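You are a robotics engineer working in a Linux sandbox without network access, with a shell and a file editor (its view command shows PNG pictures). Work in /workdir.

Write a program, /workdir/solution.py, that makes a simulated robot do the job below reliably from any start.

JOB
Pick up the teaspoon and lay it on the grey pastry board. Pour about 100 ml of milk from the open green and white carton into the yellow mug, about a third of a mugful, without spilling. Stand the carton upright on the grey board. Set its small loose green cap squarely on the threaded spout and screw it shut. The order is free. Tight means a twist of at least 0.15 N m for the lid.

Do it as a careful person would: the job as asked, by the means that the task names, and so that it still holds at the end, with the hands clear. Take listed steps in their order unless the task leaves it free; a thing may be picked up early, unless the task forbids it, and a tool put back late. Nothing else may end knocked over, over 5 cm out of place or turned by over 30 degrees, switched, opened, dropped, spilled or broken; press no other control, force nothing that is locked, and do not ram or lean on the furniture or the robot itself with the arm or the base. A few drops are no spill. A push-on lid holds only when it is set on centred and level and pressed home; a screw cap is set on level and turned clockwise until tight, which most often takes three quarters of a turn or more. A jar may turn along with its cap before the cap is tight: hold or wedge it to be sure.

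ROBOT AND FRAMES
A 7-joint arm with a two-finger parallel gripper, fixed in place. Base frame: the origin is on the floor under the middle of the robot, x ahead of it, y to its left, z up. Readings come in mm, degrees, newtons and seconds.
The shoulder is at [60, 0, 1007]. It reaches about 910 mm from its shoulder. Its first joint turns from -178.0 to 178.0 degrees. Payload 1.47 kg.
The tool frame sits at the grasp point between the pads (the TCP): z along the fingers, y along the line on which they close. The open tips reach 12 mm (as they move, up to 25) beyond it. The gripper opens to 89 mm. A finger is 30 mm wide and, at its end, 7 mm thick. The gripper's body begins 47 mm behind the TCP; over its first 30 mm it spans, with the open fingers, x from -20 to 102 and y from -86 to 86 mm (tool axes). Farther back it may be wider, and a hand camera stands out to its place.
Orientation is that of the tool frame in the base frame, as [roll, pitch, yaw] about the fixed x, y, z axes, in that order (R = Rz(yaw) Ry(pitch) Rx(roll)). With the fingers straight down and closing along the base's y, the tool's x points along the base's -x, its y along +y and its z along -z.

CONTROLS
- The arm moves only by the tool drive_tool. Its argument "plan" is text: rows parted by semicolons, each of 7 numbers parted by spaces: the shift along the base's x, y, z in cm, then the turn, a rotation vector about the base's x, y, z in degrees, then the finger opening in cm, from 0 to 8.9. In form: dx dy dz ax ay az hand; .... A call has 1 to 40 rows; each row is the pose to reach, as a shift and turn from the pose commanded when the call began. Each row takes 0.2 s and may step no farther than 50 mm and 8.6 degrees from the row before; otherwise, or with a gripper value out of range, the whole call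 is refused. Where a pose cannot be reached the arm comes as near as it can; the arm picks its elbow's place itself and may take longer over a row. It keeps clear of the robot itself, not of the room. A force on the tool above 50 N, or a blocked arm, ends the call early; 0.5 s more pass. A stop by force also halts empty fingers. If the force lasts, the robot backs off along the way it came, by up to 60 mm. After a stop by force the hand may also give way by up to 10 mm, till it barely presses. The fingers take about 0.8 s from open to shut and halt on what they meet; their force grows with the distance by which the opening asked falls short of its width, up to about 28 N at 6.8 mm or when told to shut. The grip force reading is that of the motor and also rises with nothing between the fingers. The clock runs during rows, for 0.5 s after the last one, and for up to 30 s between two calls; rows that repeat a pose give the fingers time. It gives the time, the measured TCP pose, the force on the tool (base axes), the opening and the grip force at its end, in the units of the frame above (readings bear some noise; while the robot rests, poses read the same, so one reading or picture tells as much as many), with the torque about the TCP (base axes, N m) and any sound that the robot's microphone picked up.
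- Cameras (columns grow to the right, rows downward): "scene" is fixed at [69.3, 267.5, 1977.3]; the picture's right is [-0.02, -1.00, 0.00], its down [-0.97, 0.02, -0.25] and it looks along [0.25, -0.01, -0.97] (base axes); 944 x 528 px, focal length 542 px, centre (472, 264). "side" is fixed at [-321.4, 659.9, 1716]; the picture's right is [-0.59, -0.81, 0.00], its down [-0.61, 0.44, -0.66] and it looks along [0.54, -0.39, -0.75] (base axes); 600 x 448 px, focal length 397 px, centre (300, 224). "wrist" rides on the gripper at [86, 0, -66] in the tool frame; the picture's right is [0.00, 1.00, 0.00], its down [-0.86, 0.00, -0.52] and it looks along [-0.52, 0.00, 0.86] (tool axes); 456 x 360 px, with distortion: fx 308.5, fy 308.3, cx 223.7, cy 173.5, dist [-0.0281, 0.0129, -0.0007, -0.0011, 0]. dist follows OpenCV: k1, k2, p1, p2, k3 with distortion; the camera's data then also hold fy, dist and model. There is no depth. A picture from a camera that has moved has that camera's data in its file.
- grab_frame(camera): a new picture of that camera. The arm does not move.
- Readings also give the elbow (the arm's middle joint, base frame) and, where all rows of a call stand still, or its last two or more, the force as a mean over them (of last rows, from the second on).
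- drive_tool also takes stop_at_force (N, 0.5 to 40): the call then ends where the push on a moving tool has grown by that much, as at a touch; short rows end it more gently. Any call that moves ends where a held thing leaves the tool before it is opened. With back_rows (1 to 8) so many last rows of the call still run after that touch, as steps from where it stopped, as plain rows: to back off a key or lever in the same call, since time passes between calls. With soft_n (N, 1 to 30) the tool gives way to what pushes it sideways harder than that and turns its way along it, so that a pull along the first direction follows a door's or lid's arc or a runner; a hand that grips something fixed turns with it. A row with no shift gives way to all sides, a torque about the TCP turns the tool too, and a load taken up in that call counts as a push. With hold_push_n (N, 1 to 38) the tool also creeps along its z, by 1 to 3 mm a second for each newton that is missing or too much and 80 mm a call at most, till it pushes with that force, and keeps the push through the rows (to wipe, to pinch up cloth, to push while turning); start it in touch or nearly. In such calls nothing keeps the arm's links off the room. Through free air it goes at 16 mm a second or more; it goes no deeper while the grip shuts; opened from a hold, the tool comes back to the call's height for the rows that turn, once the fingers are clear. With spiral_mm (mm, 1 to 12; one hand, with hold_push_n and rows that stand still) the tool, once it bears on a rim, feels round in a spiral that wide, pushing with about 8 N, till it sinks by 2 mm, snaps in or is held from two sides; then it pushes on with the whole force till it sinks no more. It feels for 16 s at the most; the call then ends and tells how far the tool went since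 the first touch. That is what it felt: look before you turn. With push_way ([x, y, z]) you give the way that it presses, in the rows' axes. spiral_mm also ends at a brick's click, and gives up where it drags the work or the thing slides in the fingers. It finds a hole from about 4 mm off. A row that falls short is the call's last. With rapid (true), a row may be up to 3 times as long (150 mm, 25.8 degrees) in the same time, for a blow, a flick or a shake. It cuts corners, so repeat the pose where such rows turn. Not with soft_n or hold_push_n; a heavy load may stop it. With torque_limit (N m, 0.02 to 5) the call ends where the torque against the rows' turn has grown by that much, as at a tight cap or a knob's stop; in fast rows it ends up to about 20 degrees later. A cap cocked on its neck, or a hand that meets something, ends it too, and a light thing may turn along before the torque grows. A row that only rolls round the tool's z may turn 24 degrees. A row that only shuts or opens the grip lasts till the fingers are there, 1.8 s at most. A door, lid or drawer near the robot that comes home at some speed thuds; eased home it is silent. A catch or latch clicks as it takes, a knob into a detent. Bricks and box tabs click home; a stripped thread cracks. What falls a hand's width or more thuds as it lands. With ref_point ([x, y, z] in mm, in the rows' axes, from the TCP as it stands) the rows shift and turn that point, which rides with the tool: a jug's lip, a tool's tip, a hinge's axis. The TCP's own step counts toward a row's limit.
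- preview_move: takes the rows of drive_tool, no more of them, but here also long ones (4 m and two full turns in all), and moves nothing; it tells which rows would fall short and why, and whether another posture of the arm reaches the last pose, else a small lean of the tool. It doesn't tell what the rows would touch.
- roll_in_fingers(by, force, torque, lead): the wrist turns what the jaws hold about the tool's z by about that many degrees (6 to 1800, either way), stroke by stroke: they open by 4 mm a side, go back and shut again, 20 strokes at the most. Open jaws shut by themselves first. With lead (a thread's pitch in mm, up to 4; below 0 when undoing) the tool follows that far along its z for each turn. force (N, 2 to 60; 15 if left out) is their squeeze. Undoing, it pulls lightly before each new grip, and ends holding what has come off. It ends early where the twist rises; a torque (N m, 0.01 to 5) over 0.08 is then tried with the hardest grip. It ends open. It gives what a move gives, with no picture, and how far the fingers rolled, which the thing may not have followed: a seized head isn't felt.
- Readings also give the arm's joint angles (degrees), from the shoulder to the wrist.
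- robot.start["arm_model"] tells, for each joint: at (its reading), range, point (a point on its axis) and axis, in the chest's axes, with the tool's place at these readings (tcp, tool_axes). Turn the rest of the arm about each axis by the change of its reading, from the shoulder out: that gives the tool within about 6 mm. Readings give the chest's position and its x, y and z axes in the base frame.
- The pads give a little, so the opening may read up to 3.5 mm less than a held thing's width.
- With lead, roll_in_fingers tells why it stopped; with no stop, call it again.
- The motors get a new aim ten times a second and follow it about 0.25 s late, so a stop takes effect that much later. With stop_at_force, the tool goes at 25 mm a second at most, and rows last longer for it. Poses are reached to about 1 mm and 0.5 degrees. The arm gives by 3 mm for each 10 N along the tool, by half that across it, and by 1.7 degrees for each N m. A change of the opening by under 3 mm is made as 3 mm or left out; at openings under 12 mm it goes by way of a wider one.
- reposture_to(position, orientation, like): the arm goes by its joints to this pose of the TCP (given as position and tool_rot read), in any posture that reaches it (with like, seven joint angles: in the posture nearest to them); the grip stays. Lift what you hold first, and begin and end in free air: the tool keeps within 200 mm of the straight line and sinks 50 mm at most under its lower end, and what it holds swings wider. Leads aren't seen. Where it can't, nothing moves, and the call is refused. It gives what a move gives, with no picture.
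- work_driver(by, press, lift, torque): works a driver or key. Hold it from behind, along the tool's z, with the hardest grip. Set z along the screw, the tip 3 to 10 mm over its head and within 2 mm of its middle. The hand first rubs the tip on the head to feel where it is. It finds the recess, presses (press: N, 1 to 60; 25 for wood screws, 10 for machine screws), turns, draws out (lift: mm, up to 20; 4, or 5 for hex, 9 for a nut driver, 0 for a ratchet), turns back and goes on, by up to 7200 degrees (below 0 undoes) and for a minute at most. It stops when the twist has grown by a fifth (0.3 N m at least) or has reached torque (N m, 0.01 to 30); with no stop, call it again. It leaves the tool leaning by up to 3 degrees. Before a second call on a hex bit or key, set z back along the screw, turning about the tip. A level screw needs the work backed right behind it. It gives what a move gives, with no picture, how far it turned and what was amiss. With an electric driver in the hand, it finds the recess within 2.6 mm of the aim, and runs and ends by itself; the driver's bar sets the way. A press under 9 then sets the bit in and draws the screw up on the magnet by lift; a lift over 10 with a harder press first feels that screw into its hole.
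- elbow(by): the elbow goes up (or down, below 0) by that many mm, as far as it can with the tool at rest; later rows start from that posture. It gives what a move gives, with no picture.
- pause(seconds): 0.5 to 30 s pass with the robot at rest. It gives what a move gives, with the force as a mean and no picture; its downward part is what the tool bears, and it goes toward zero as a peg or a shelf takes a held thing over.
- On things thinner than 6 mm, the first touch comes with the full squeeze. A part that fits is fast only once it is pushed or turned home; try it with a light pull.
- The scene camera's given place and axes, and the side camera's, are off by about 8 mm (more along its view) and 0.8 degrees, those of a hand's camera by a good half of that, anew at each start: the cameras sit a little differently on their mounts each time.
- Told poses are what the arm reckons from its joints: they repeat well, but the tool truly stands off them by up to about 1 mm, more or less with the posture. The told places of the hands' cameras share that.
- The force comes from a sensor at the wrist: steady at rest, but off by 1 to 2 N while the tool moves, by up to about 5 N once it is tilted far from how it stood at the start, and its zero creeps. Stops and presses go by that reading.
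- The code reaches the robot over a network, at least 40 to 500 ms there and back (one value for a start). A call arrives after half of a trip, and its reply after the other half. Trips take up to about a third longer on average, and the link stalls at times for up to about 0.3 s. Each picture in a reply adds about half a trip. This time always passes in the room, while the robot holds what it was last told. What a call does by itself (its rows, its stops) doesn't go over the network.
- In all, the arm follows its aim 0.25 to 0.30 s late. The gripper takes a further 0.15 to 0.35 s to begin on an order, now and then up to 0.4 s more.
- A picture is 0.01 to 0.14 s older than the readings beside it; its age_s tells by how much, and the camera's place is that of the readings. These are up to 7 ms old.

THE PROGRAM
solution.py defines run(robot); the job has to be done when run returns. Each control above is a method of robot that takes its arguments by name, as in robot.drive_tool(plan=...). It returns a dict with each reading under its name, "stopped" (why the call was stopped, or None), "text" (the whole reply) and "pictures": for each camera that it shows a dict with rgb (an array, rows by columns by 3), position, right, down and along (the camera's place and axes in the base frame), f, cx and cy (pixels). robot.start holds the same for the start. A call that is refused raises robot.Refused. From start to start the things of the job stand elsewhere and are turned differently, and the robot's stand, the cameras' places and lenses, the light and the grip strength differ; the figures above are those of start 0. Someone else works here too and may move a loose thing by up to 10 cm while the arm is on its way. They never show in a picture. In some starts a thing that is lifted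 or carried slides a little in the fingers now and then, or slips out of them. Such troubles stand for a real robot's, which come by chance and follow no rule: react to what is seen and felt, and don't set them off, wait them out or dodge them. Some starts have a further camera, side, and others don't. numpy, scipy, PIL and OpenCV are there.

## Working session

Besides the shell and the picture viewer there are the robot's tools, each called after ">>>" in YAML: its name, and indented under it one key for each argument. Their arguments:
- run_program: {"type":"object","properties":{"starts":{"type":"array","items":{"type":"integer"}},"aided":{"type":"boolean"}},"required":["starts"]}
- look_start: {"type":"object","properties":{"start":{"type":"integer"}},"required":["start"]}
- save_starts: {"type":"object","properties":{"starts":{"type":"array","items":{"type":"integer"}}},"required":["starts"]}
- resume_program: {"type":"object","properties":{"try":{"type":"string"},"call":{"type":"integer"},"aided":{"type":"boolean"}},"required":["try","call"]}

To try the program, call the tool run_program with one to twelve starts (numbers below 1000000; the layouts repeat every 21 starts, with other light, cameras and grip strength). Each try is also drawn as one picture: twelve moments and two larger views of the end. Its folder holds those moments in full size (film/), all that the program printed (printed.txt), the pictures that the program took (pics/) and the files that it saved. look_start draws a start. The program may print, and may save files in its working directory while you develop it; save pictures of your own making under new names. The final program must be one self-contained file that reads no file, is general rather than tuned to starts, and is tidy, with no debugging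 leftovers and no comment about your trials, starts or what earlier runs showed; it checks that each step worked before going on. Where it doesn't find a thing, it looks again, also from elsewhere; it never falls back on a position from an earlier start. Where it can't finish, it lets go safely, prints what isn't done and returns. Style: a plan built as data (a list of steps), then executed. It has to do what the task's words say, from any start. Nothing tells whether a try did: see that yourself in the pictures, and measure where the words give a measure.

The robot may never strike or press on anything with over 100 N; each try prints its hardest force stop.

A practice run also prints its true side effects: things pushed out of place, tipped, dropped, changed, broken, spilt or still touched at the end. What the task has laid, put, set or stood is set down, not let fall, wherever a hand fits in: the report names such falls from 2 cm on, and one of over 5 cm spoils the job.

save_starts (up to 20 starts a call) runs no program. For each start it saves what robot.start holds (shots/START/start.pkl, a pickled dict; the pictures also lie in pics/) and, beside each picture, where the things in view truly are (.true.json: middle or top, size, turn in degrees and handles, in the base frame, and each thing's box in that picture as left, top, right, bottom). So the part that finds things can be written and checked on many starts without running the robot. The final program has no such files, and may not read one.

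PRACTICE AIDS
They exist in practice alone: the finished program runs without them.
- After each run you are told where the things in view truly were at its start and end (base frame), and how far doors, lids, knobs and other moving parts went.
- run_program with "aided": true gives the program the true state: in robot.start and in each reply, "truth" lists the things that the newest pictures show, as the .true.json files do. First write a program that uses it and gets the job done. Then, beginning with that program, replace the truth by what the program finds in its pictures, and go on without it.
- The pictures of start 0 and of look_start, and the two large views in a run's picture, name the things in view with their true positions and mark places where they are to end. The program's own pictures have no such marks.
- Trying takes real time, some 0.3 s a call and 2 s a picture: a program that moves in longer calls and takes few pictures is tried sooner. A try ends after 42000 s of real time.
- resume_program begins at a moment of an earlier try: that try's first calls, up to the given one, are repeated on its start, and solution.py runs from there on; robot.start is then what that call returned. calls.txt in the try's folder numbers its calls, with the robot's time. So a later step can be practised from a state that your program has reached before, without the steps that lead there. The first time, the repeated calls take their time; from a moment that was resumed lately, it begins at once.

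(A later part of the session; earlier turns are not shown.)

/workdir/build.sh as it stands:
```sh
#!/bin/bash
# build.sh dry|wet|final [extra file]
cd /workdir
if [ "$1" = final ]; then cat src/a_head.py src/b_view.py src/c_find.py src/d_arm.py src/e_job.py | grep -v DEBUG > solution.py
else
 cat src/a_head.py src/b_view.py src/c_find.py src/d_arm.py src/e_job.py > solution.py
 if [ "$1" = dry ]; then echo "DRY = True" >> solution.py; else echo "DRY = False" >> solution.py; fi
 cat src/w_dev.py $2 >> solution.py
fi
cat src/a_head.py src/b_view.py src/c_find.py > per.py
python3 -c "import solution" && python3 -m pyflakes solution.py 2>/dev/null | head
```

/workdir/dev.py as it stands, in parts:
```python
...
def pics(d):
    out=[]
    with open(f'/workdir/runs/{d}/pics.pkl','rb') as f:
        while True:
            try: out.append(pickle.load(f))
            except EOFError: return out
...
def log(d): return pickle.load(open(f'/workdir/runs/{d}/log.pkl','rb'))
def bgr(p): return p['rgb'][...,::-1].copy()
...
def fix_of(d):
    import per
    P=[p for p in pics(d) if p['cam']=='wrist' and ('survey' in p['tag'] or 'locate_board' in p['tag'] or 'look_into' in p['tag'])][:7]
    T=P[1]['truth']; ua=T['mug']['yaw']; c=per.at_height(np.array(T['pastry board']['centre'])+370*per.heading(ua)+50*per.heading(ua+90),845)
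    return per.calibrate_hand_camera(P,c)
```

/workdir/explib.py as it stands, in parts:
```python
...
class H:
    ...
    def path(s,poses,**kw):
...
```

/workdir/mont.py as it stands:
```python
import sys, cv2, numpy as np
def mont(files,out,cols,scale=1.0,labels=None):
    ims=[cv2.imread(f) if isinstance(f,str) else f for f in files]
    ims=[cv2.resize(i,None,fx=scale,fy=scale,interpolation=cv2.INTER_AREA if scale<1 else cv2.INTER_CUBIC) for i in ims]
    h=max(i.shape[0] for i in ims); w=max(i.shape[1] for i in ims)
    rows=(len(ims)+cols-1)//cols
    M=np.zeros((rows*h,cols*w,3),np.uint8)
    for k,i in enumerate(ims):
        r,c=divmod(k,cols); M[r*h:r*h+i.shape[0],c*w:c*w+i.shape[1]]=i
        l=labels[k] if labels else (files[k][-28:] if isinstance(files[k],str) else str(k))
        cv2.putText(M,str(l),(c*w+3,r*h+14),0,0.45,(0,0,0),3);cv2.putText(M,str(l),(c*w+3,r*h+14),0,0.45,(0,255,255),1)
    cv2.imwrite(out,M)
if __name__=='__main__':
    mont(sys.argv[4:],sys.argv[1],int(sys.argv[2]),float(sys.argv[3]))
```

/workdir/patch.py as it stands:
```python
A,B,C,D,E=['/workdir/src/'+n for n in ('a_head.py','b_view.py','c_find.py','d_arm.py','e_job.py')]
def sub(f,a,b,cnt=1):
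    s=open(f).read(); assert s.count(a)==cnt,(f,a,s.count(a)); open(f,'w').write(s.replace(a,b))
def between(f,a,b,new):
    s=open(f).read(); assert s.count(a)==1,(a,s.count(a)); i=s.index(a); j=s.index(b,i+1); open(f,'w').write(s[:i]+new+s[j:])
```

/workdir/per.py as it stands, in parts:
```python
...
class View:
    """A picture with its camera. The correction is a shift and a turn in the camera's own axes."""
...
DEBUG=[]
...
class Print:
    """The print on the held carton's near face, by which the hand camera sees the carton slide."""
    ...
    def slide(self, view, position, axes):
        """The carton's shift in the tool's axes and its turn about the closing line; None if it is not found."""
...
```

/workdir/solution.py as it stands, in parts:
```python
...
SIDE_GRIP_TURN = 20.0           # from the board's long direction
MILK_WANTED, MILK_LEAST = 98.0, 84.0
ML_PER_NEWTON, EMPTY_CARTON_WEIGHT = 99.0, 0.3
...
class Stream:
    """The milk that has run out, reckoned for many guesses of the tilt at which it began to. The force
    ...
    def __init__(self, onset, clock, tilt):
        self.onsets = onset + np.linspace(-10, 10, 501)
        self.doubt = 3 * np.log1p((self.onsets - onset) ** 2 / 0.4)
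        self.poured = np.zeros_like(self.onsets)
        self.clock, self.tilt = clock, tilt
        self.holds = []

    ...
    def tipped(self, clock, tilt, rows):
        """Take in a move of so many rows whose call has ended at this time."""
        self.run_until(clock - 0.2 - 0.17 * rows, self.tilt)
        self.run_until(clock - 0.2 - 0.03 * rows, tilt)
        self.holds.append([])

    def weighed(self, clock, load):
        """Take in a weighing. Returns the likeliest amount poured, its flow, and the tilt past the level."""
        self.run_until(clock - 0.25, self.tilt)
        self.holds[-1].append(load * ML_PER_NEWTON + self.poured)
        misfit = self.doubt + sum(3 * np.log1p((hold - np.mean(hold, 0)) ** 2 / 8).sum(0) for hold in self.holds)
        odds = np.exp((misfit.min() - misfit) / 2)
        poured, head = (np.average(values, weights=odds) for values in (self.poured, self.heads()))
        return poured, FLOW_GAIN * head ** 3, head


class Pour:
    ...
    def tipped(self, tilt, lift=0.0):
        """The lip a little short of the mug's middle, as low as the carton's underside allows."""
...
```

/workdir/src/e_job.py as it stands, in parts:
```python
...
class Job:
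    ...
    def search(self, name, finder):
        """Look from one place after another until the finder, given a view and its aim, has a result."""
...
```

>>> run_program:
  starts: [37,33,4,5,10,19,20,0,14,22,7,54]
  aided: true

```text
start 37: the program ran to its end; ended at 452 s after 242 calls; force stops 0; side effects: none; picture: runs/026_start37/film.png
truly, at the start (base frame, mm): teaspoon middle [597.0, 174.0, 935.0], turned -45.0 degrees; pastry board middle [240.0, 446.0, 848.0], turned -45.0 degrees; milk carton middle [457.0, 197.0, 961.0], turned -86.0 degrees; mug middle [611.0, 160.0, 887.0], turned -45.0 degrees; lid middle [474.0, 92.0, 850.0], turned -45.0 degrees
truly, at the end (base frame, mm): teaspoon middle [194.0, 499.0, 859.0], turned -46.0 degrees; pastry board middle [240.0, 446.0, 848.0], turned -45.0 degrees; milk carton middle [332.0, 325.0, 968.0], turned -155.0 degrees; mug middle [611.0, 160.0, 887.0], turned -45.0 degrees; lid middle [332.0, 325.0, 1083.0], turned -115.0 degrees; bread box lid middle [509.0, 530.0, 983.0], turned to -0.0 degrees (shut 0.0, open 92.0)
truly, parts that move: bread box lid turns from 0 (shut) to 92 (open) degrees: -0 at the start, -0 to -0 on the way, -0 at the end; wine cart drawer slides from 0 (shut) to 328 (open) mm: 0 at the start, 0 to 0 on the way, 0 at the end
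pour the milk: the carton has slid too far in the fingers
pour the milk: the carton has slid too far in the fingers
milk in the mug: about 100 ml
[242 452s] check the result ok carton [ 0.3 -1.1] mug [-0.2 -1.5] spoon [-2.2  2.2] turned 300
all done

start 33: the program ran to its end; ended at 319 s after 150 calls; force stops 0; side effects: none; picture: runs/026_start33/film.png
truly, at the start (base frame, mm): teaspoon middle [597.0, 174.0, 935.0], turned -45.0 degrees; pastry board middle [240.0, 446.0, 848.0], turned -45.0 degrees; milk carton middle [624.0, 292.0, 961.0], turned -166.0 degrees; mug middle [611.0, 160.0, 887.0], turned -45.0 degrees
truly, at the end (base frame, mm): teaspoon middle [199.0, 501.0, 859.0], turned -48.0 degrees; pastry board middle [240.0, 446.0, 848.0], turned -45.0 degrees; milk carton middle [334.0, 321.0, 968.0], turned -121.0 degrees; mug middle [611.0, 160.0, 887.0], turned -45.0 degrees; lid middle [334.0, 321.0, 1083.0], turned -89.0 degrees; bread box lid middle [509.0, 530.0, 983.0], turned to -0.0 degrees (shut 0.0, open 92.0)
truly, parts that move: bread box lid turns from 0 (shut) to 92 (open) degrees: -0 at the start, -0 to -0 on the way, -0 at the end; wine cart drawer slides from 0 (shut) to 328 (open) mm: 0 at the start, 0 to 0 on the way, 0 at the end
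milk in the mug: about 100 ml
[150 319s] check the result ok carton [-1.  -0.8] mug [ 1.3 -1.5] spoon [0.1 1.9] turned 263
all done

start 4: the program ran to its end; ended at 307 s after 147 calls; force stops 0; side effects: none; picture: runs/026_start4/film.png
truly, at the start (base frame, mm): teaspoon middle [597.0, 174.0, 935.0], turned -45.0 degrees; pastry board middle [240.0, 445.0, 848.0], turned -45.0 degrees; milk carton middle [682.0, 284.0, 961.0], turned 149.0 degrees; mug middle [611.0, 160.0, 887.0], turned -45.0 degrees; bread box lid middle [509.0, 530.0, 983.0], turned to -0.0 degrees (shut 0.0, open 92.0)
truly, at the end (base frame, mm): teaspoon middle [198.0, 498.0, 859.0], turned -47.0 degrees; pastry board middle [240.0, 446.0, 848.0], turned -45.0 degrees; milk carton middle [329.0, 324.0, 968.0], turned 61.0 degrees; mug middle [611.0, 160.0, 887.0], turned -45.0 degrees; lid middle [329.0, 324.0, 1083.0], turned -92.0 degrees; bread box lid middle [509.0, 530.0, 983.0], turned to -0.0 degrees (shut 0.0, open 92.0)
truly, parts that move: bread box lid turns from 0 (shut) to 92 (open) degrees: -0 at the start, -0 to -0 on the way, -0 at the end; wine cart drawer slides from 0 (shut) to 328 (open) mm: 0 at the start, 0 to 0 on the way, 0 at the end
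milk in the mug: about 100 ml
[147 307s] check the result ok carton [1.6 0.3] mug [ 1.4 -0.2] spoon [-2.3  5.2] turned 266
all done

start 5: the program ran to its end; ended at 316 s after 156 calls; force stops 0; side effects: none; picture: runs/026_start5/film.png
truly, at the start (base frame, mm): teaspoon middle [495.0, -350.0, 935.0], turned -90.0 degrees; pastry board middle [435.0, 95.0, 848.0], turned -90.0 degrees; milk carton middle [611.0, -397.0, 961.0], turned -150.0 degrees; mug middle [495.0, -369.0, 887.0], turned -90.0 degrees; lid middle [350.0, -320.0, 850.0], turned -90.0 degrees
truly, at the end (base frame, mm): teaspoon middle [440.0, 166.0, 859.0], turned -90.0 degrees; pastry board middle [435.0, 95.0, 848.0], turned -90.0 degrees; milk carton middle [418.0, -56.0, 968.0], turned -160.0 degrees; mug middle [495.0, -369.0, 887.0], turned -90.0 degrees; lid middle [418.0, -56.0, 1083.0], turned -125.0 degrees; bread box lid middle [685.0, -35.0, 983.0], turned to -0.0 degrees (shut 0.0, open 92.0)
truly, parts that move: bread box lid turns from 0 (shut) to 92 (open) degrees: -0 at the start, -0 to -0 on the way, -0 at the end; wine cart drawer slides from 0 (shut) to 328 (open) mm: 0 at the start, 0 to 0 on the way, 0 at the end
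  REFUSED 42 reposture_to unfold<travel<lay_spoon it found no way there; nothing moved
milk in the mug: about 100 ml
[155 316s] check the result ok carton [-1.4  0.9] mug [ 0.6 -0.9] spoon [1.3 2.9] turned 265
all done

start 10: the program ran to its end; ended at 387 s after 166 calls; force stops 0; side effects: none; picture: runs/026_start10/film.png
truly, at the start (base frame, mm): teaspoon middle [597.0, 174.0, 935.0], turned -45.0 degrees; pastry board middle [240.0, 446.0, 848.0], turned -45.0 degrees; milk carton middle [628.0, 304.0, 961.0], turned 42.0 degrees; mug middle [611.0, 160.0, 887.0], turned -45.0 degrees
truly, at the end (base frame, mm): teaspoon middle [192.0, 508.0, 859.0], turned -31.0 degrees; pastry board middle [240.0, 446.0, 848.0], turned -45.0 degrees; milk carton middle [331.0, 331.0, 968.0], turned 60.0 degrees; mug middle [611.0, 160.0, 887.0], turned -45.0 degrees; lid middle [331.0, 331.0, 1083.0], turned -87.0 degrees; bread box lid middle [509.0, 530.0, 983.0], turned to -0.0 degrees (shut 0.0, open 92.0)
truly, parts that move: bread box lid turns from 0 (shut) to 92 (open) degrees: -0 at the start, -0 to -0 on the way, -0 at the end; wine cart drawer slides from 0 (shut) to 328 (open) mm: 0 at the start, 0 to 0 on the way, 0 at the end
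  stop 40 move<travel<lay_spoon stopped in row 10: the held thing left the tool; the commanded pose is now the measured one
  heard 40 move<travel<lay_spoon thud
lay the spoon on the board: the hand did not get where it was sent (stopped in row 10: the held thing left the tool; the commanded pose is now the measured one)
milk in the mug: about 100 ml
[166 387s] check the result ok carton [-1.1 -2.7] mug [-0.1  0.2] spoon [-6.6  4.7] turned 266
all done

start 19: the program ran to its end; ended at 316 s after 148 calls; force stops 0; side effects: none; picture: runs/026_start19/film.png
truly, at the start (base frame, mm): teaspoon middle [668.0, 174.0, 935.0], turned -45.0 degrees; pastry board middle [311.0, 446.0, 848.0], turned -45.0 degrees; milk carton middle [770.0, 270.0, 961.0], turned 112.0 degrees; mug middle [681.0, 160.0, 887.0], turned -45.0 degrees
truly, at the end (base frame, mm): teaspoon middle [269.0, 506.0, 859.0], turned -49.0 degrees; pastry board middle [311.0, 446.0, 848.0], turned -45.0 degrees; milk carton middle [398.0, 326.0, 968.0], turned 60.0 degrees; mug middle [681.0, 160.0, 887.0], turned -45.0 degrees; lid middle [398.0, 326.0, 1083.0], turned -92.0 degrees; bread box lid middle [579.0, 530.0, 983.0], turned to -0.0 degrees (shut 0.0, open 92.0)
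truly, parts that move: bread box lid turns from 0 (shut) to 92 (open) degrees: -0 at the start, -0 to -0 on the way, -0 at the end; wine cart drawer slides from 0 (shut) to 328 (open) mm: 0 at the start, 0 to 0 on the way, 0 at the end
milk in the mug: about 100 ml
[148 315s] check the result ok carton [0.6 1. ] mug [2.5 0.2] spoon [-0.5  3.9] turned 264
all done

start 20: the program ran to its end; ended at 334 s after 149 calls; force stops 0; side effects: none; picture: runs/026_start20/film.png
truly, at the start (base frame, mm): teaspoon middle [597.0, 174.0, 935.0], turned -45.0 degrees; pastry board middle [240.0, 446.0, 848.0], turned -45.0 degrees; milk carton middle [663.0, 251.0, 961.0], turned -76.0 degrees; mug middle [611.0, 160.0, 887.0], turned -45.0 degrees
truly, at the end (base frame, mm): teaspoon middle [201.0, 499.0, 859.0], turned -48.0 degrees; pastry board middle [240.0, 446.0, 848.0], turned -45.0 degrees; milk carton middle [331.0, 320.0, 968.0], turned -123.0 degrees; mug middle [611.0, 160.0, 887.0], turned -45.0 degrees; lid middle [331.0, 320.0, 1083.0], turned -93.0 degrees; bread box lid middle [509.0, 530.0, 983.0], turned to -0.0 degrees (shut 0.0, open 92.0)
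truly, parts that move: bread box lid turns from 0 (shut) to 92 (open) degrees: -0 at the start, -0 to -0 on the way, -0 at the end; wine cart drawer slides from 0 (shut) to 328 (open) mm: 0 at the start, 0 to 0 on the way, 0 at the end
milk in the mug: about 100 ml
[149 333s] check the result ok carton [ 0.5 -0.2] mug [ 0.4 -0.9] spoon [-3.4  5.2] turned 267
all done

start 0: the program ran to its end; ended at 318 s after 150 calls; force stops 0; side effects: none; picture: runs/026_start0/film.png
truly, at the start (base frame, mm): teaspoon middle [562.0, 209.0, 935.0], turned -45.0 degrees; pastry board middle [205.0, 481.0, 848.0], turned -45.0 degrees; milk carton middle [475.0, 321.0, 961.0], turned 50.0 degrees; mug middle [575.0, 196.0, 887.0], turned -45.0 degrees; lid middle [438.0, 127.0, 850.0], turned -45.0 degrees
truly, at the end (base frame, mm): teaspoon middle [152.0, 537.0, 859.0], turned -45.0 degrees; pastry board middle [205.0, 481.0, 848.0], turned -45.0 degrees; milk carton middle [294.0, 370.0, 968.0], turned 41.0 degrees; mug middle [575.0, 196.0, 887.0], turned -45.0 degrees; lid middle [294.0, 370.0, 1083.0], turned -104.0 degrees; bread box lid middle [473.0, 566.0, 983.0], turned to -0.0 degrees (shut 0.0, open 92.0)
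truly, parts that move: bread box lid turns from 0 (shut) to 92 (open) degrees: -0 at the start, -0 to -0 on the way, -0 at the end; wine cart drawer slides from 0 (shut) to 328 (open) mm: 0 at the start, 0 to 0 on the way, 0 at the end
milk in the mug: about 100 ml
[150 318s] check the result ok carton [-1.   0.5] mug [ 0.4 -0.8] spoon [-3.9  3.8] turned 287
all done

start 14: the program ran to its end; ended at 284 s after 144 calls; force stops 0; side effects: none; picture: runs/026_start14/film.png
truly, at the start (base frame, mm): teaspoon middle [597.0, 245.0, 935.0], turned -45.0 degrees; pastry board middle [209.0, 501.0, 848.0], turned 135.0 degrees; milk carton middle [437.0, 266.0, 961.0], turned -125.0 degrees; mug middle [611.0, 231.0, 887.0], turned -45.0 degrees
truly, at the end (base frame, mm): teaspoon middle [166.0, 559.0, 859.0], turned -46.0 degrees; pastry board middle [209.0, 501.0, 848.0], turned 135.0 degrees; milk carton middle [303.0, 385.0, 968.0], turned -116.0 degrees; mug middle [611.0, 231.0, 887.0], turned -45.0 degrees; lid middle [303.0, 385.0, 1083.0], turned -76.0 degrees; bread box lid middle [509.0, 601.0, 983.0], turned to -0.0 degrees (shut 0.0, open 92.0)
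truly, parts that move: bread box lid turns from 0 (shut) to 92 (open) degrees: -0 at the start, -0 to -0 on the way, -0 at the end; wine cart drawer slides from 0 (shut) to 328 (open) mm: 0 at the start, 0 to 0 on the way, 0 at the end
milk in the mug: about 100 ml
[144 284s] check the result ok carton [-0.4 -0.9] mug [ 2.  -0.4] spoon [-0.5  4. ] turned 262
all done

start 22: the program ran to its end; ended at 305 s after 145 calls; force stops 0; side effects: none; picture: runs/026_start22/film.png
truly, at the start (base frame, mm): teaspoon middle [597.0, 174.0, 935.0], turned -45.0 degrees; pastry board middle [240.0, 446.0, 848.0], turned -45.0 degrees; milk carton middle [426.0, 197.0, 961.0], turned -62.0 degrees; mug middle [611.0, 160.0, 887.0], turned -45.0 degrees; lid middle [474.0, 92.0, 850.0], turned -45.0 degrees
truly, at the end (base frame, mm): teaspoon middle [195.0, 503.0, 859.0], turned -46.0 degrees; pastry board middle [240.0, 446.0, 848.0], turned -45.0 degrees; milk carton middle [330.0, 328.0, 968.0], turned -122.0 degrees; mug middle [611.0, 160.0, 887.0], turned -45.0 degrees; lid middle [330.0, 328.0, 1083.0], turned -88.0 degrees; bread box lid middle [509.0, 530.0, 983.0], turned to -0.0 degrees (shut 0.0, open 92.0)
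truly, parts that move: bread box lid turns from 0 (shut) to 92 (open) degrees: -0 at the start, -0 to -0 on the way, -0 at the end; wine cart drawer slides from 0 (shut) to 328 (open) mm: 0 at the start, 0 to 0 on the way, 0 at the end
milk in the mug: about 100 ml
[145 305s] check the result ok carton [-0.7  0.8] mug [-0.1  1.1] spoon [-4.6  4.5] turned 267
all done

start 7: the program ran to its end; ended at 327 s after 159 calls; force stops 0; side effects: none; picture: runs/026_start7/film.png
truly, at the start (base frame, mm): teaspoon middle [597.0, 174.0, 935.0], turned -45.0 degrees; pastry board middle [240.0, 445.0, 848.0], turned -45.0 degrees; milk carton middle [439.0, 172.0, 961.0], turned -120.0 degrees; mug middle [611.0, 160.0, 887.0], turned -45.0 degrees; lid middle [474.0, 92.0, 850.0], turned -45.0 degrees
truly, at the end (base frame, mm): teaspoon middle [190.0, 505.0, 859.0], turned -48.0 degrees; pastry board middle [240.0, 446.0, 848.0], turned -45.0 degrees; milk carton middle [330.0, 327.0, 968.0], turned -115.0 degrees; mug middle [611.0, 160.0, 887.0], turned -45.0 degrees; lid middle [330.0, 327.0, 1083.0], turned -87.0 degrees; bread box lid middle [509.0, 530.0, 983.0], turned to -0.0 degrees (shut 0.0, open 92.0)
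truly, parts that move: bread box lid turns from 0 (shut) to 92 (open) degrees: -0 at the start, -0 to -0 on the way, -0 at the end; wine cart drawer slides from 0 (shut) to 328 (open) mm: 0 at the start, 0 to 0 on the way, 0 at the end
  stop 38 move<travel<lay_spoon stopped in row 8: the held thing left the tool; the commanded pose is now the measured one
  heard 38 move<travel<lay_spoon thud
lay the spoon on the board: the hand did not get where it was sent (stopped in row 8: the held thing left the tool; the commanded pose is now the measured one)
milk in the mug: about 100 ml
[159 326s] check the result ok carton [-0.9 -0.6] mug [ 0.8 -0.6] spoon [-1.5  4. ] turned 261
all done

start 54: the program ran to its end; ended at 397 s after 165 calls; force stops 0; side effects: none; picture: runs/026_start54/film.png
truly, at the start (base frame, mm): teaspoon middle [597.0, 174.0, 935.0], turned -45.0 degrees; pastry board middle [240.0, 446.0, 848.0], turned -45.0 degrees; milk carton middle [624.0, 292.0, 961.0], turned -166.0 degrees; mug middle [611.0, 160.0, 887.0], turned -45.0 degrees
truly, at the end (base frame, mm): teaspoon middle [196.0, 501.0, 859.0], turned -47.0 degrees; pastry board middle [240.0, 446.0, 848.0], turned -45.0 degrees; milk carton middle [331.0, 328.0, 968.0], turned -116.0 degrees; mug middle [611.0, 160.0, 887.0], turned -45.0 degrees; lid middle [331.0, 328.0, 1083.0], turned -87.0 degrees; bread box lid middle [509.0, 530.0, 983.0], turned to -0.0 degrees (shut 0.0, open 92.0)
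truly, parts that move: bread box lid turns from 0 (shut) to 92 (open) degrees: -0 at the start, -0 to -0 on the way, -0 at the end; wine cart drawer slides from 0 (shut) to 328 (open) mm: 0 at the start, 0 to 0 on the way, 0 at the end
  REFUSED 40 reposture_to unfold<travel<lay_spoon it found no way there; nothing moved
  heard 41 move<unfold<travel<lay_spoon thud
  stop 42 move<travel<lay_spoon stopped in row 1: the held thing left the tool; the commanded pose is now the measured one
lay the spoon on the board: the hand did not get where it was sent (stopped in row 1: the held thing left the tool; the commanded pose is now the measured one)
milk in the mug: about 100 ml
[164 397s] check the result ok carton [-0.7 -1.4] mug [-0.3 -0.6] spoon [-1.2  2.1] turned 261
all done
```

```bash
cd /workdir; cat > t_slip.py <<'E'
from dev import *
import os,sys
for d in sorted(glob.glob('runs/02[03456]_start*')+glob.glob('runs/015_start*') if len(sys.argv)<2 else glob.glob('runs/%s_start*'%sys.argv[1])):
    if not os.path.isdir(d): continue
    d=os.path.basename(d); L=log(d); rel0=None; out=[]
    for l in L:
        r=l['r']
        if 'position' not in r or 'lay_spoon' not in l['stack']: continue
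        T={t['name']:t for t in r.get('truth') or []}
        if 'teaspoon' not in T: continue
        R=Rot.from_euler('xyz',r['tool_rot'],degrees=True).as_matrix()
        rel=(np.array(T['teaspoon']['centre'])-r['position'])@R
        if 'grip<lay_spoon' in l['stack']: rel0=rel; out.append('G%s'%np.round(rel).astype(int)); tl=T['teaspoon']['tilt']; continue
        if rel0 is not None:
            if r['gripper_width']<1: out.append('OUT'); rel0=None
            elif r['gripper_width']>15: rel0=None
            elif np.abs(rel-rel0).max()>2 or abs(T['teaspoon']['tilt']-tl)>3: out.append('%s t%d w%.1f'%(np.round(rel).astype(int),T['teaspoon']['tilt'],r['gripper_width'])); rel0=rel; tl=T['teaspoon']['tilt']
    if len(out)>1: print(d,' '.join(out))
E
python3 t_slip.py; python3 - <<'E'
import sys; sys.path.insert(0,'/workdir')
from dev import *
for d in ('026_start37',):
    L=log(d); T={}; on=False; k=0
    for l in L:
        r=l['r']
        for t in r.get('truth') or []: T[t['name']]=t
        if 'lift_carton' in l['stack']: on=True
        if on and 'position' in r:
            c=T['milk carton']; R=Rot.from_euler('xyz',r['tool_rot'],degrees=True).as_matrix()
            print(l['n'],'<'.join(l['stack'].split('<')[:3])[:40],np.array(r['position']),'Fz',r['wrist_force'][2],'w',r['gripper_width'],'rel',(np.array(c['centre'])-r['position'])@R,c['tilt'],(r['stopped'] or '')[:30],r.get('heard') or '')
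            if 'withdraw' in l['stack']: on=False; k+=1; print()
            if k==2: break
E
```

```text
015_start2 G[ 1  0 16] [ 3  0 18] t7 w6.4
015_start6 G[ 1 -1 15] OUT
015_start7 G[ 1  0 16] [ 1  0 16] t6 w6.4 [ 2  0 18] t11 w6.4 [ 1  0 15] t3 w6.4
020_start12 G[ 2  1 16] G[-2  0 18]
020_start22 G[-1 -1 16] OUT G[-7  3 14] G[-2 -1 19] OUT G[-3 -1 18]
023_start18 G[ 0 -1 16] [ 2  0 36] t17 w5.6 OUT
023_start5 G[ 1  0 17] OUT G[ 2  0 17] [ 2  0 18] t9 w6.3 [ 3  1 17] t3 w6.3
023_start7 G[ 2  1 16] OUT G[-6  1 18] OUT G[ 1 -1 18]
025_start29 G[ 2  0 16] [ 2 -1 16] t5 w6.5
025_start36 G[ 1 -1 16] [ 1  1 16] t5 w6.4
025_start37 G[ 1  0 16] OUT G[-3 -3 14] G[497 298 100] G[498 298  99] G[-4 -1 17] [-3 -3 17] t88 w2.8 G[-5 -3 14] G[-1 -3 14] G[520 273  98]
025_start40 G[ 0  0 16] [ 0  1 16] t3 w6.8
026_start10 G[-1  0 15] OUT G[ 2  1 18] OUT
026_start5 G[ 1  0 16] [ 2  0 17] t6 w6.3
026_start54 G[ 0  1 16] OUT G[-2  0 19]
026_start7 G[ 1  0 16] OUT G[ 4 -1 18]
61 move<lift_carton<run [281.9 340.8 957.1] Fz -0.5 w 88.3 rel [10.7 -2.3 50.7] 0  
62 move<lift_carton<run [322.8 322.8 956.9] Fz -0.6 w 88.3 rel [11.1 -1.8  6. ] 0  
63 weigh<lift_carton<run [322.8 322.9 956.9] Fz -0.5 w 88.3 rel [11.1 -1.7  6.1] 0  
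64 hold_still<grip<lift_carton [322.6 323.3 957.1] Fz -0.6 w 66.7 rel [10.9  0.4  7.2] 0  
66 move<lift_carton<run [ 322.8  322.3 1002. ] Fz -4.7 w 66.5 rel [12.   0.4  7.1] 0  
67 weigh<lift_carton<run [ 322.8  322.3 1001.7] Fz -4.8 w 66.5 rel [11.3  0.4  7. ] 0  
69 move<run<pour_milk [ 493.1   80.3 1030.2] Fz -4.7 w 66.5 rel [6.8 0.3 1.6] 13  
73 move<right_carton<stand_again [ 323.   323.1 1029.5] Fz -4.6 w 66.5 rel [6.5 0.6 1.4] 13  
74 move<right_carton<stand_again [ 322.3  322.3 1001.7] Fz -4.8 w 66.5 rel [7.3 0.5 2.1] 13  
76 lower_to_touch<set_down<stand_again [322.5 322.3 964.1] Fz -4.5 w 66.5 rel [6.9 0.5 1.9] 12 stopped in row 12: the force o 
77 lower_to_touch<set_down<stand_again [322.5 322.2 964. ] Fz -4.5 w 66.5 rel [7.  0.  2.8] 11 stopped in row 2: the force on 
78 hold_still<grip<withdraw [322.6 322.2 964. ] Fz -0.5 w 88.8 rel [ 4.   0.4 25.9] 0  

100 move<lift_carton<run [297.6 330.5 956.8] Fz -0.7 w 88.8 rel [11.2 -2.1 52.1] 0  
101 move<lift_carton<run [339.5 312.9 957.1] Fz -0.9 w 88.8 rel [10.9 -0.9  6.7] 0  
102 weigh<lift_carton<run [339.4 312.9 957.1] Fz -0.8 w 88.8 rel [10.9 -1.   6.8] 0  
103 hold_still<grip<lift_carton [339.1 312.6 957.6] Fz -0.1 w 66.7 rel [11.4  0.9  6.9] 0  
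105 move<lift_carton<run [ 339.1  312.3 1001.7] Fz -4.8 w 66.7 rel [11.3  0.6  6.7] 0  
106 weigh<lift_carton<run [ 339.1  312.1 1001.8] Fz -4.8 w 66.7 rel [11.2  0.4  6.7] 0  
108 move<run<pour_milk [ 493.1   81.3 1029.9] Fz -4.8 w 66.5 rel [6.1 0.3 1.5] 14  
112 move<right_carton<stand_again [ 338.6  312.3 1029.3] Fz -4.7 w 66.5 rel [6.7 0.1 0.4] 14  
113 move<right_carton<stand_again [ 338.5  312.8 1001.7] Fz -4.6 w 66.5 rel [6.3 0.2 1.7] 14  
115 lower_to_touch<set_down<stand_again [339.1 312.5 964.6] Fz -4.7 w 66.5 rel [6.4 0.1 1. ] 13 stopped in row 12: the force o 
116 lower_to_touch<set_down<stand_again [339.2 312.3 964.4] Fz -4.7 w 66.5 rel [6.6 0.5 2.1] 13 stopped in row 2: the force on 
117 hold_still<grip<withdraw [339.2 312.2 964.4] Fz -0.4 w 88.8 rel [ 3.7  1.  27.6] 0  
```

```bash
cd /workdir; cat > t_pr.py <<'E'
from dev import *
import per,sys,time
d=sys.argv[1]; P=pics(d); fix=fix_of(d); ims=[]
for p in P:
    if p['cam']!='wrist' or not any(a in p['tag'] for a in('lift_carton','track','stand_again')): continue
    v=per.View(p,fix); pos=np.array(p['tcp']); R=Rot.from_euler('xyz',p['rot'],degrees=True).as_matrix()
    if 'track' not in p['tag'] and 'lift_carton' in p['tag']: pr=per.Print(v,pos,R); ims.append(bgr(p)); print('new',p['n']); continue
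    del per.DEBUG[:]; t=time.time(); s=pr.slide(v,pos,R); print(p['n'],p['tag'][:30],s,np.round(per.DEBUG,2).tolist(),round(time.time()-t,1))
    if s is None: ims.append(bgr(p))
mont(ims[:8],'v/a.png',4,1.0)
E
python3 t_pr.py 026_start37
```

```text
new 65
68 view<track<lift_carton<run<pou [ 0.  -0.3 -0.1  0.1] [0.0] 0.1
72 view<track<run<pour_milk None [0.73, 0.33] 2.6
75 view<stand_again<let_go None [0.73, 0.33] 2.3
new 104
107 view<track<lift_carton<run<pou [ 0.4 -0.3  0.1  0.4] [0.0] 0.0
111 view<track<run<pour_milk None [0.91, 0.53] 2.4
114 view<stand_again<let_go None [0.82, 0.53] 2.5
new 156
159 view<track<lift_carton<run<pou [ 0.3 -0.1  0.   0.2] [0.0] 0.0
163 view<track<run<pour_milk [-0.1 -0.1  0.2 -0.2] [0.01] 0.1
165 view<track<run<pour_milk [-0.4 -0.8  0.4  0.1] [0.04, 0.03] 1.5
168 view<track<keep_aim<run<pour_m [-6.8 -0.8 -0.6  2.9] [0.74, 0.12] 1.8
170 view<track<keep_aim<run<pour_m [-6.7 -0.5 -0.8  3. ] [0.1, 0.09] 1.7
176 view<stand_again<let_go<pour_m [-6.5  0.1 -0.7  3.1] [0.02] 0.0
```

View /workdir/v/a.png

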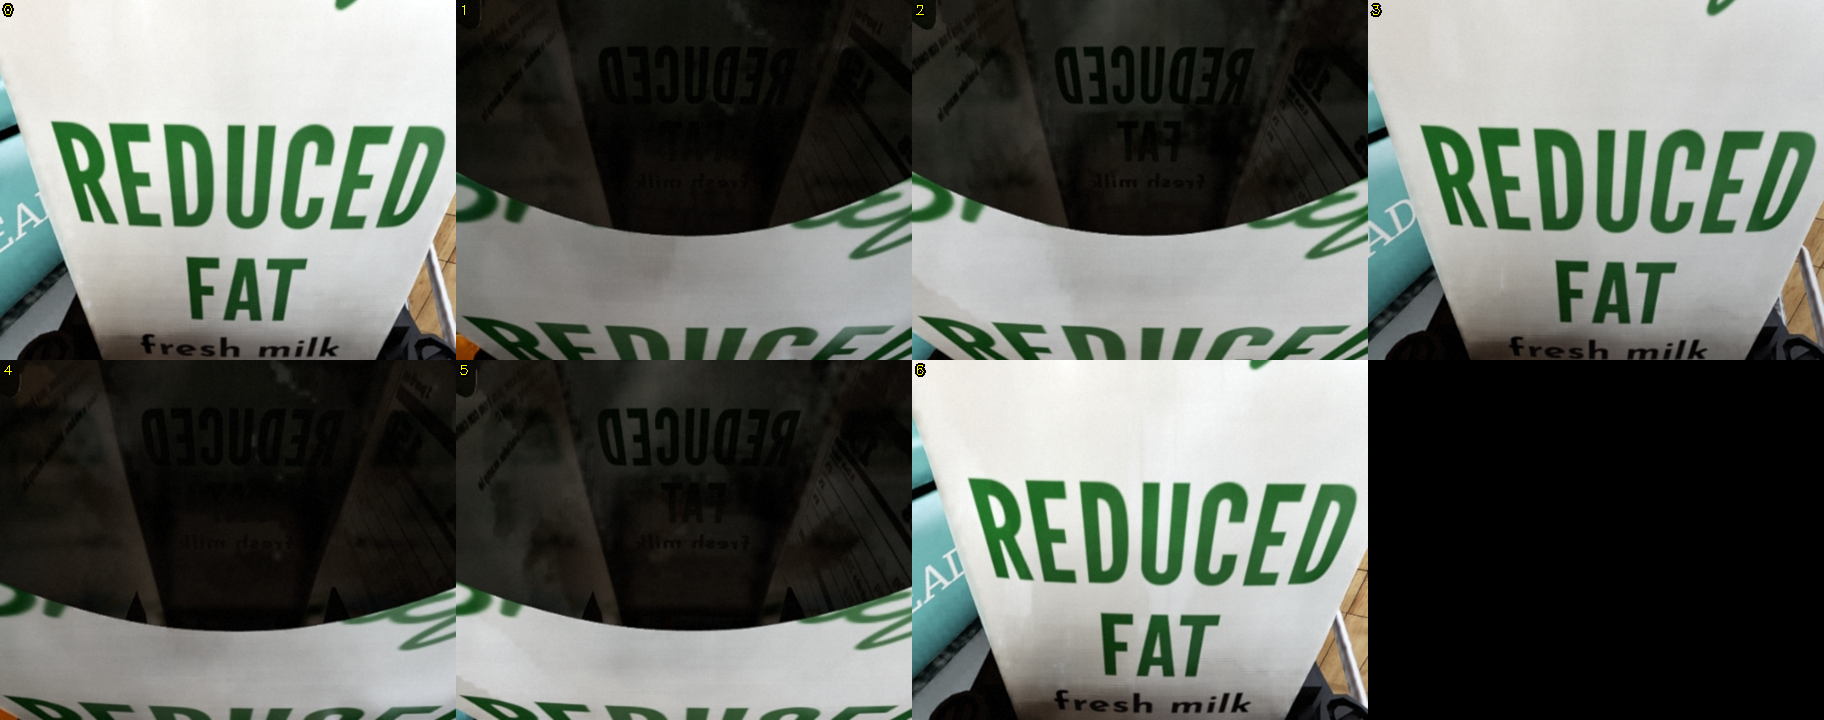

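```bash
cd /workdir; cat > flowdata.py <<'E'
from dev import *
import os,re
LV={'023':{12:[117],20:[119],18:[128],0:[106],1:[113],2:[132],3:[95],5:[123],7:[99],8:[116]},'024':{23:[155],24:[159],25:[137],27:[133],30:[136],31:[158],32:[142],35:[155]},
'025':{26:[109],28:[92],29:[95],33:[104],34:[84],36:[66,36],40:[81,12.5]}}
def tilt_of(r):
    R=Rot.from_euler('xyz',r['tool_rot'],degrees=True).as_matrix(); return np.degrees(np.arctan2(np.hypot(*R[:2,0]),R[2,0]))
def pours(d):
    L=log(d); idx=[k for k,l in enumerate(L) if re.search(r'(^|<)flow<',l['stack'])]; segs=[]
    for k in idx:
        if segs and k-segs[-1][-1]<4: segs[-1].append(k)
        else: segs.append([k])
    out=[]; last=0
    for i in segs:
        prev=[l['r'] for l in L[:i[0]] if 'position' in l['r']][-1]
        ev=[]
        for l in L[i[0]:i[-1]+1]:
            r=l['r']
            if l['k']=='drive_tool': ev.append(('tip',r['clock'],tilt_of(r),l['kw']['plan'].count(';')+1))
            elif l['k']=='pause': ev.append(('w',r['clock'],-r['mean force'][2]*99,l['kw']['seconds']))
        w=np.diff([-l['r']['mean force'][2] for l in L[last:i[0]] if l['k']=='pause'])[::2]; w=w[w>1.5]; last=i[-1]
        out.append(dict(t0=prev['clock'],a0=tilt_of(prev),ev=ev,w=w))
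    return out
def load():
    D=[]
    for r in LV:
        for s,v in LV[r].items():
            d='%s_start%d'%(r,s)
            for k,(p,x) in enumerate(zip(pours(d),v)): p.update(name=d+'ab'[k],level=x); D.append(p)
    return D
if __name__=='__main__':
    D=load(); pickle.dump(D,open('v/flows.pkl','wb'))
    for p in D:
        if p['name'][:3]=='023': continue
        t0=p['ev'][0][1]; w0=p['ev'][1][2]
        print(p['name'],p['level'],'w',p['w'].round(2).tolist(),'from %.1f@%.1f'%(p['a0'],p['t0']-t0),' '.join(('[%.1f@%.1f r%d]'%(e[2],e[1]-t0,e[3]) if e[0]=='tip' else '%.1f:%.0f'%(e[1]-t0,w0-e[2])) for e in p['ev']))
E
python3 flowdata.py
```

```text
024_start23a 155 w [4.18, 4.15, 3.83] from 87.0@-3.4 [94.8@0.0 r6] 2.5:0 3.6:14 4.6:23 5.7:31 6.7:35 7.8:39 10.4:50 11.4:53 [95.9@12.8 r4] 15.5:79 16.5:83 [83.3@17.9 r4]
024_start24a 159 w [4.14, 4.01] from 87.0@-4.9 [94.6@0.0 r6] 3.4:0 4.8:13 6.2:24 7.6:28 9.2:33 10.6:42 13.9:50 [95.9@15.6 r4] 19.0:91 20.4:101 [82.8@22.3 r4]
024_start25a 137 w [4.06, 4.29] from 86.7@-4.8 [94.6@0.0 r6] 3.2:0 4.6:12 5.9:22 9.4:35 10.8:40 [95.4@12.5 r4] 15.9:56 17.3:60 [82.6@19.8 r8]
024_start27a 133 w [4.36, 4.3] from 86.2@-3.6 [94.1@0.0 r6] 2.6:0 3.8:11 4.9:18 7.5:34 8.6:38 9.7:42 12.4:47 [95.4@13.9 r4] 16.7:72 17.8:76 [82.1@19.3 r4]
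024_start30a 136 w [4.31, 4.36] from 85.9@-3.5 [94.2@0.0 r6] 2.6:0 3.7:12 4.7:20 7.3:38 8.4:40 9.6:44 12.0:50 [95.0@13.4 r4] 15.8:73 16.9:78 [82.0@18.3 r4]
024_start31a 158 w [4.27, 3.85] from 86.7@-5.1 [95.0@0.0 r6] 3.7:0 5.2:15 6.7:22 10.2:36 11.7:39 [96.2@13.4 r4] 16.8:68 18.2:75 [82.7@20.0 r4]
024_start32a 142 w [4.34, 4.16] from 86.3@-3.5 [94.3@0.0 r6] 2.5:0 3.6:10 4.7:19 7.3:33 8.4:39 9.5:43 11.9:50 [95.3@13.4 r4] 16.2:70 17.3:71 18.4:76 [82.1@19.9 r4]
024_start35a 155 w [4.23, 4.06] from 86.8@-2.9 [94.6@0.0 r6] 2.9:0 4.2:16 5.4:21 8.4:38 9.6:42 10.8:46 13.7:51 [95.7@15.3 r4] 18.3:70 19.6:74 [82.7@21.1 r4]
025_start26a 109 w [3.93, 4.76, 4.53] from 85.7@-3.1 [93.3@0.0 r6] 1.3:0 2.6:10 3.9:22 5.2:29 6.9:35 8.2:37 9.5:40 10.8:46 12.6:50 [94.7@14.2 r4] 15.5:87 16.7:94 [81.4@19.0 r7]
025_start28a 92 w [4.36, 4.06] from 86.0@-4.2 [94.1@0.0 r6] 1.2:0 2.5:19 3.7:33 5.0:44 [80.9@7.7 r10]
025_start29a 95 w [4.26, 4.14] from 86.4@-4.2 [93.6@0.0 r6] 1.4:0 2.7:19 4.1:31 5.5:41 6.7:47 8.0:51 [81.3@11.0 r11]
025_start33a 104 w [4.1, 4.04, 4.19] from 86.7@-2.9 [94.5@0.0 r6] 1.2:0 2.4:17 3.6:29 4.8:37 6.0:45 7.2:50 8.4:56 [81.3@10.7 r8]
025_start34a 84 w [4.42, 4.27] from 85.8@-3.7 [93.6@0.0 r6] 1.1:0 2.2:12 3.4:25 4.5:34 7.3:49 8.4:57 [80.6@11.2 r10]
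025_start36a 66 w [4.36, 3.98] from 86.2@-3.7 [94.3@0.0 r6] 1.2:0 2.3:22 [81.4@5.2 r10]
025_start36b 36 w [3.46] from 88.4@-3.8 [94.3@0.0 r6] 1.1:0 2.3:7 3.4:13 [81.1@5.7 r8]
025_start40a 81 w [4.3, 4.19] from 86.2@-2.7 [94.1@0.0 r6] 1.3:0 2.5:18 3.7:29 4.9:41 6.2:49 [80.8@8.1 r6]
025_start40b 12.5 w [3.4, 3.34] from 89.0@-4.2 [94.2@0.0 r6] 1.2:0 2.5:3 [80.9@5.0 r9]
```

```bash
cd /workdir; cat > t_f7.py <<'E'
import pickle, numpy as np, sys
from scipy.optimize import least_squares
np.set_printoptions(precision=2,suppress=True,linewidth=190)
D=pickle.load(open('v/flows.pkl','rb'))
def onset0(w): return np.interp((w-0.3)*99,[150,340,480,640,770,835,900],[95.8,89.8,85.2,80,75,70,60])
def curves(p,onsets,K,G,P,lag,tau,back):
    ks=[(p['t0'],p['a0'])]; a=p['a0']
    for j,e in enumerate(p['ev']):
        if e[0]=='tip':
            n=e[3] if j<len(p['ev'])-1 else 4
            d=lag if j==0 else (back if j==len(p['ev'])-1 else 0)
            ks+=[(e[1]-0.2-0.17*n+d,a),(e[1]-0.2-0.03*n+d,e[2])]; a=e[2]
    ks=np.array(ks); dt=0.05; ts=np.arange(p['t0'],ks[-1,0]+1,dt); A=np.interp(ts,*ks.T)
    V=np.zeros((len(ts),len(onsets))); v=np.zeros(len(onsets)); q=v*0
    for i in range(len(ts)):
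        h=np.maximum(A[i]-onsets-v/G,0); t=K*(h/3.5)**P
        q=np.minimum(t,q+(t-q)*dt/(tau+dt)); v=v+dt*q; V[i]=v
    return ts,V
def replay(p,K=7.37,G=30.7,P=3,lag=0,tau=0,back=0,off=0,pw=0.4,nz=8,slope=1,known=False):
    o=onset0(np.mean(p['w'])); top=p['name'][-1]=='b'
    o=(o if top else 88.25+slope*(o-88.25))+off; on=o+np.linspace(-3,3,241)
    ts,V=curves(p,on,K,G,P,lag,tau,back); holds=[]
    for e in p['ev']:
        if e[0]=='tip': holds.append([])
        else: holds[-1].append(e[2]+V[np.searchsorted(ts,e[1]-e[3]/2)])
    lik=sum(3*np.log1p((np.array(h)-np.mean(h,0))**2/nz).sum(0) for h in holds if h)
    if known:
        m=lik+((V[-1]-p['level'])/3)**2; i=m.argmin(); return on[i],m[i],o
    m=lik+3*np.log1p((on-o)**2/pw); w=np.exp((m.min()-m)/2)
    return np.average(V[-1],weights=w)
if __name__=='__main__':
    from scipy.optimize import minimize
    names=['K','G','P','lag','tau','back']
    def cost(x): return sum(replay(p,**dict(zip(names,[x[0],x[1]*10,x[2],x[3],abs(x[4]),x[5]])),known=True)[1] for p in D)
    x0=np.array([7.37,3.07,3,0.2,0.2,0]); print(cost(np.array([7.37,3.07,3,0,0,0])))
    f=minimize(cost,x0,method='Nelder-Mead',options=dict(maxfev=400,initial_simplex=x0+np.vstack([np.zeros(6),np.diag([1,.2,.4,.3,.3,.3])])))
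    print(f.x,f.fun); kw=dict(zip(names,[f.x[0],f.x[1]*10,f.x[2],f.x[3],abs(f.x[4]),f.x[5]]))
    for p in D:
        o,m,o0=replay(p,**kw,known=True); print(p['name'],p['level'],'onset %.2f prior %.2f misfit %.1f n %d old %.0f'%(o,o0,m,len(p['ev']),replay(p)-p['level']))
E
time python3 t_f7.py
```

```text
160.98164650289428
[ 8.19  3.05  3.05  0.15 -0.    0.18] 159.0399398780685
023_start12a 117 onset 88.66 prior 88.46 misfit 6.7 n 22 old 1
023_start20a 119 onset 88.33 prior 88.48 misfit 9.4 n 22 old -1
023_start18a 128 onset 88.32 prior 87.47 misfit 3.9 n 26 old -5
023_start0a 106 onset 88.52 prior 88.09 misfit 6.5 n 23 old 10
023_start1a 113 onset 88.80 prior 88.50 misfit 2.6 n 21 old 4
023_start2a 132 onset 88.19 prior 88.24 misfit 11.9 n 23 old -14
023_start3a 95 onset 88.39 prior 88.17 misfit 7.9 n 18 old 2
023_start5a 123 onset 88.04 prior 87.94 misfit 14.7 n 22 old -10
023_start7a 99 onset 89.03 prior 88.38 misfit 19.8 n 22 old 16
023_start8a 116 onset 88.34 prior 88.27 misfit 11.8 n 23 old 7
024_start23a 155 onset 88.21 prior 88.76 misfit 2.4 n 13 old -11
024_start24a 159 onset 88.22 prior 88.69 misfit 8.9 n 12 old -2
024_start25a 137 onset 88.62 prior 88.37 misfit 0.9 n 10 old 1
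024_start27a 133 onset 88.41 prior 87.86 misfit 2.2 n 12 old 5
024_start30a 136 onset 88.07 prior 87.85 misfit 2.7 n 12 old 1
024_start31a 158 onset 88.54 prior 88.74 misfit 2.5 n 10 old -9
024_start32a 142 onset 88.25 prior 88.12 misfit 3.7 n 13 old -2
024_start35a 155 onset 88.16 prior 88.46 misfit 3.0 n 12 old -9
025_start26a 109 onset 88.54 prior 87.61 misfit 11.8 n 14 old -11
025_start28a 92 onset 88.20 prior 88.25 misfit 1.0 n 6 old 4
025_start29a 95 onset 88.01 prior 88.29 misfit 0.7 n 8 old 2
025_start33a 104 onset 88.65 prior 88.58 misfit 3.7 n 9 old -6
025_start34a 84 onset 88.39 prior 87.81 misfit 8.0 n 8 old 13
025_start36a 66 onset 88.88 prior 88.38 misfit 5.1 n 4 old 25
025_start36b 36 onset 90.43 prior 90.66 misfit 0.9 n 5 old -6
025_start40a 81 onset 88.61 prior 88.14 misfit 6.1 n 7 old 17
025_start40b 12.5 onset 91.59 prior 90.94 misfit 0.1 n 4 old 4
real	1m8.429s
user	1m8.273s
sys	0m0.032s
```

```bash
cd /workdir; cat > t_f8.py <<'E'
from t_f7 import *
kw=dict(K=8.0,G=30.5,P=3,lag=0.15,back=0.18)
F=[p for p in D if p['name'][-1]=='a']
O=np.array([replay(p,**kw,known=True)[0] for p in F])
top=np.array([p['w'][0] for p in F]); side=np.array([p['w'][-1] for p in F])
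print('onset',O.mean(),O.std(),'top',top.mean(),top.std(),np.corrcoef(O,top)[0,1],'side',side.mean(),side.std(),np.corrcoef(O,side)[0,1],np.corrcoef(top,side)[0,1])
for slope in (1,0.5,0.0):
  for pw in (0.15,0.4,1.0):
    for nz in (8,20):
        e=np.array([replay(p,**kw,off=0.15,pw=pw,nz=nz,slope=slope)-p['level'] for p in D])
        print(slope,pw,nz,'all %.1f sd %.1f | 023 %.1f | 024 %.1f |'%(e.mean(),e.std(),e[:10].std(),e[10:18].std()),e[18:].round(0))
E
python3 t_f8.py
```

```text
onset 88.40492657142859 0.2584058034708757 top 4.2504 0.15647312868349003 -0.22661750429802147 side 4.1592 0.1640224374895093 -0.051669918231638905 -0.2789655560659319
1 0.15 8 all -0.6 sd 8.7 | 023 7.7 | 024 6.6 | [-11.  -1.  -2.  -8.  11.  18.  -8.  13.   4.]
1 0.15 20 all -0.5 sd 8.7 | 023 7.4 | 024 7.9 | [-9. -2. -4. -7. 11. 14. -8. 12.  5.]
1 0.4 8 all -0.4 sd 9.0 | 023 8.6 | 024 5.4 | [-12.   1.  -0.  -9.  10.  22.  -7.  14.   3.]
1 0.4 20 all -0.2 sd 8.6 | 023 7.7 | 024 6.5 | [-10.  -1.  -2.  -8.  11.  18.  -8.  13.   4.]
1 1.0 8 all -0.1 sd 9.6 | 023 9.4 | 024 4.8 | [-12.   2.   1. -10.  10.  27.  -7.  14.   1.]
1 1.0 20 all 0.2 sd 8.9 | 023 8.4 | 024 5.3 | [-11.   1.  -0.  -9.  11.  22.  -7.  14.   3.]
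0.5 0.15 8 all -0.3 sd 8.2 | 023 8.3 | 024 4.5 | [-11.  -1.  -2.  -7.   8.  19.  -8.  12.   4.]
0.5 0.15 20 all -0.2 sd 7.7 | 023 7.7 | 024 5.2 | [-8. -2. -4. -5.  8. 15. -8. 11.  5.]
0.5 0.4 8 all -0.1 sd 8.8 | 023 9.0 | 024 4.0 | [-12.   1.  -0.  -8.   8.  23.  -7.  13.   3.]
0.5 0.4 20 all 0.0 sd 8.1 | 023 8.2 | 024 4.5 | [-10.  -1.  -2.  -7.   9.  19.  -8.  12.   4.]
0.5 1.0 8 all 0.1 sd 9.6 | 023 9.7 | 024 4.1 | [-12.   2.   1.  -9.   9.  27.  -7.  14.   1.]
0.5 1.0 20 all 0.4 sd 8.7 | 023 8.9 | 024 4.1 | [-11.   1.  -0.  -8.   9.  23.  -7.  13.   3.]
0.0 0.15 8 all -0.1 sd 8.3 | 023 9.3 | 024 3.7 | [-11.  -1.  -2.  -7.   6.  20.  -8.  12.   4.]
0.0 0.15 20 all -0.0 sd 7.8 | 023 9.0 | 024 4.2 | [-9. -2. -4. -4.  5. 17. -8. 10.  5.]
0.0 0.4 8 all 0.1 sd 8.9 | 023 9.7 | 024 3.6 | [-12.   1.  -0.  -8.   7.  24.  -7.  13.   3.]
0.0 0.4 20 all 0.2 sd 8.3 | 023 9.2 | 024 3.7 | [-11.  -1.  -2.  -6.   7.  20.  -8.  12.   4.]
0.0 1.0 8 all 0.2 sd 9.7 | 023 10.1 | 024 3.9 | [-13.   2.   1.  -9.   8.  28.  -7.  14.   1.]
0.0 1.0 20 all 0.6 sd 8.9 | 023 9.6 | 024 3.7 | [-12.   1.   0.  -7.   8.  24.  -7.  13.   3.]
```

```bash
cd /workdir; python3 - <<'E'
from patch import *
sub(E,"np.log1p((self.onsets - onset) ** 2 / 0.4)","np.log1p((self.onsets - onset) ** 2 / 0.25)")
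sub(E,"np.log1p((hold - np.mean(hold, 0)) ** 2 / 8)","np.log1p((hold - np.mean(hold, 0)) ** 2 / 18)")
sub(A,"MILK_WANTED, MILK_LEAST = 98.0, 84.0","MILK_WANTED, MILK_LEAST = 98.0, 87.0")
E
./build.sh dry; cat > t_f6.py <<'E'
import pickle,numpy as np
import solution as S
D=pickle.load(open('v/flows.pkl','rb'))
def onset0(w): return np.interp((w-0.3)*99,[150,340,480,640,770,835,900],[95.8,89.8,85.2,80,75,70,60])
for off in (0,0.1,0.2):
    errs=[]
    for p in D:
        st=S.Stream(onset0(p['w'].mean())+off,p['t0'],p['a0'])
        for e in p['ev'][:-1]:
            if e[0]=='tip': st.tipped(e[1],e[2],e[3])
            else: v,q,h=st.weighed(e[1],e[2]/99)
        errs.append(v+q*(0.2*(p['ev'][-1][3]-4)+1)-p['level'])
    e=np.array(errs); print(off,e.mean().round(1),e.std().round(1),e[10:].round(0))
E
python3 t_f6.py
```

```text
0 1.6 9.3 [-14.  -9.   2.   8.   3.  -9.  -1. -10.  -9.   4.   0.  -5.  15.  24.  -6.  16.   6.]
0.1 0.1 9.3 [-15. -11.   0.   6.   1. -12.  -3. -12.  -9.   3.  -0.  -6.  13.  22.  -7.  15.   5.]
0.2 -1.3 9.2 [-16. -12.  -1.   5.  -1. -14.  -4. -14.  -9.   2.  -1.  -7.  12.  20.  -8.  14.   4.]
```

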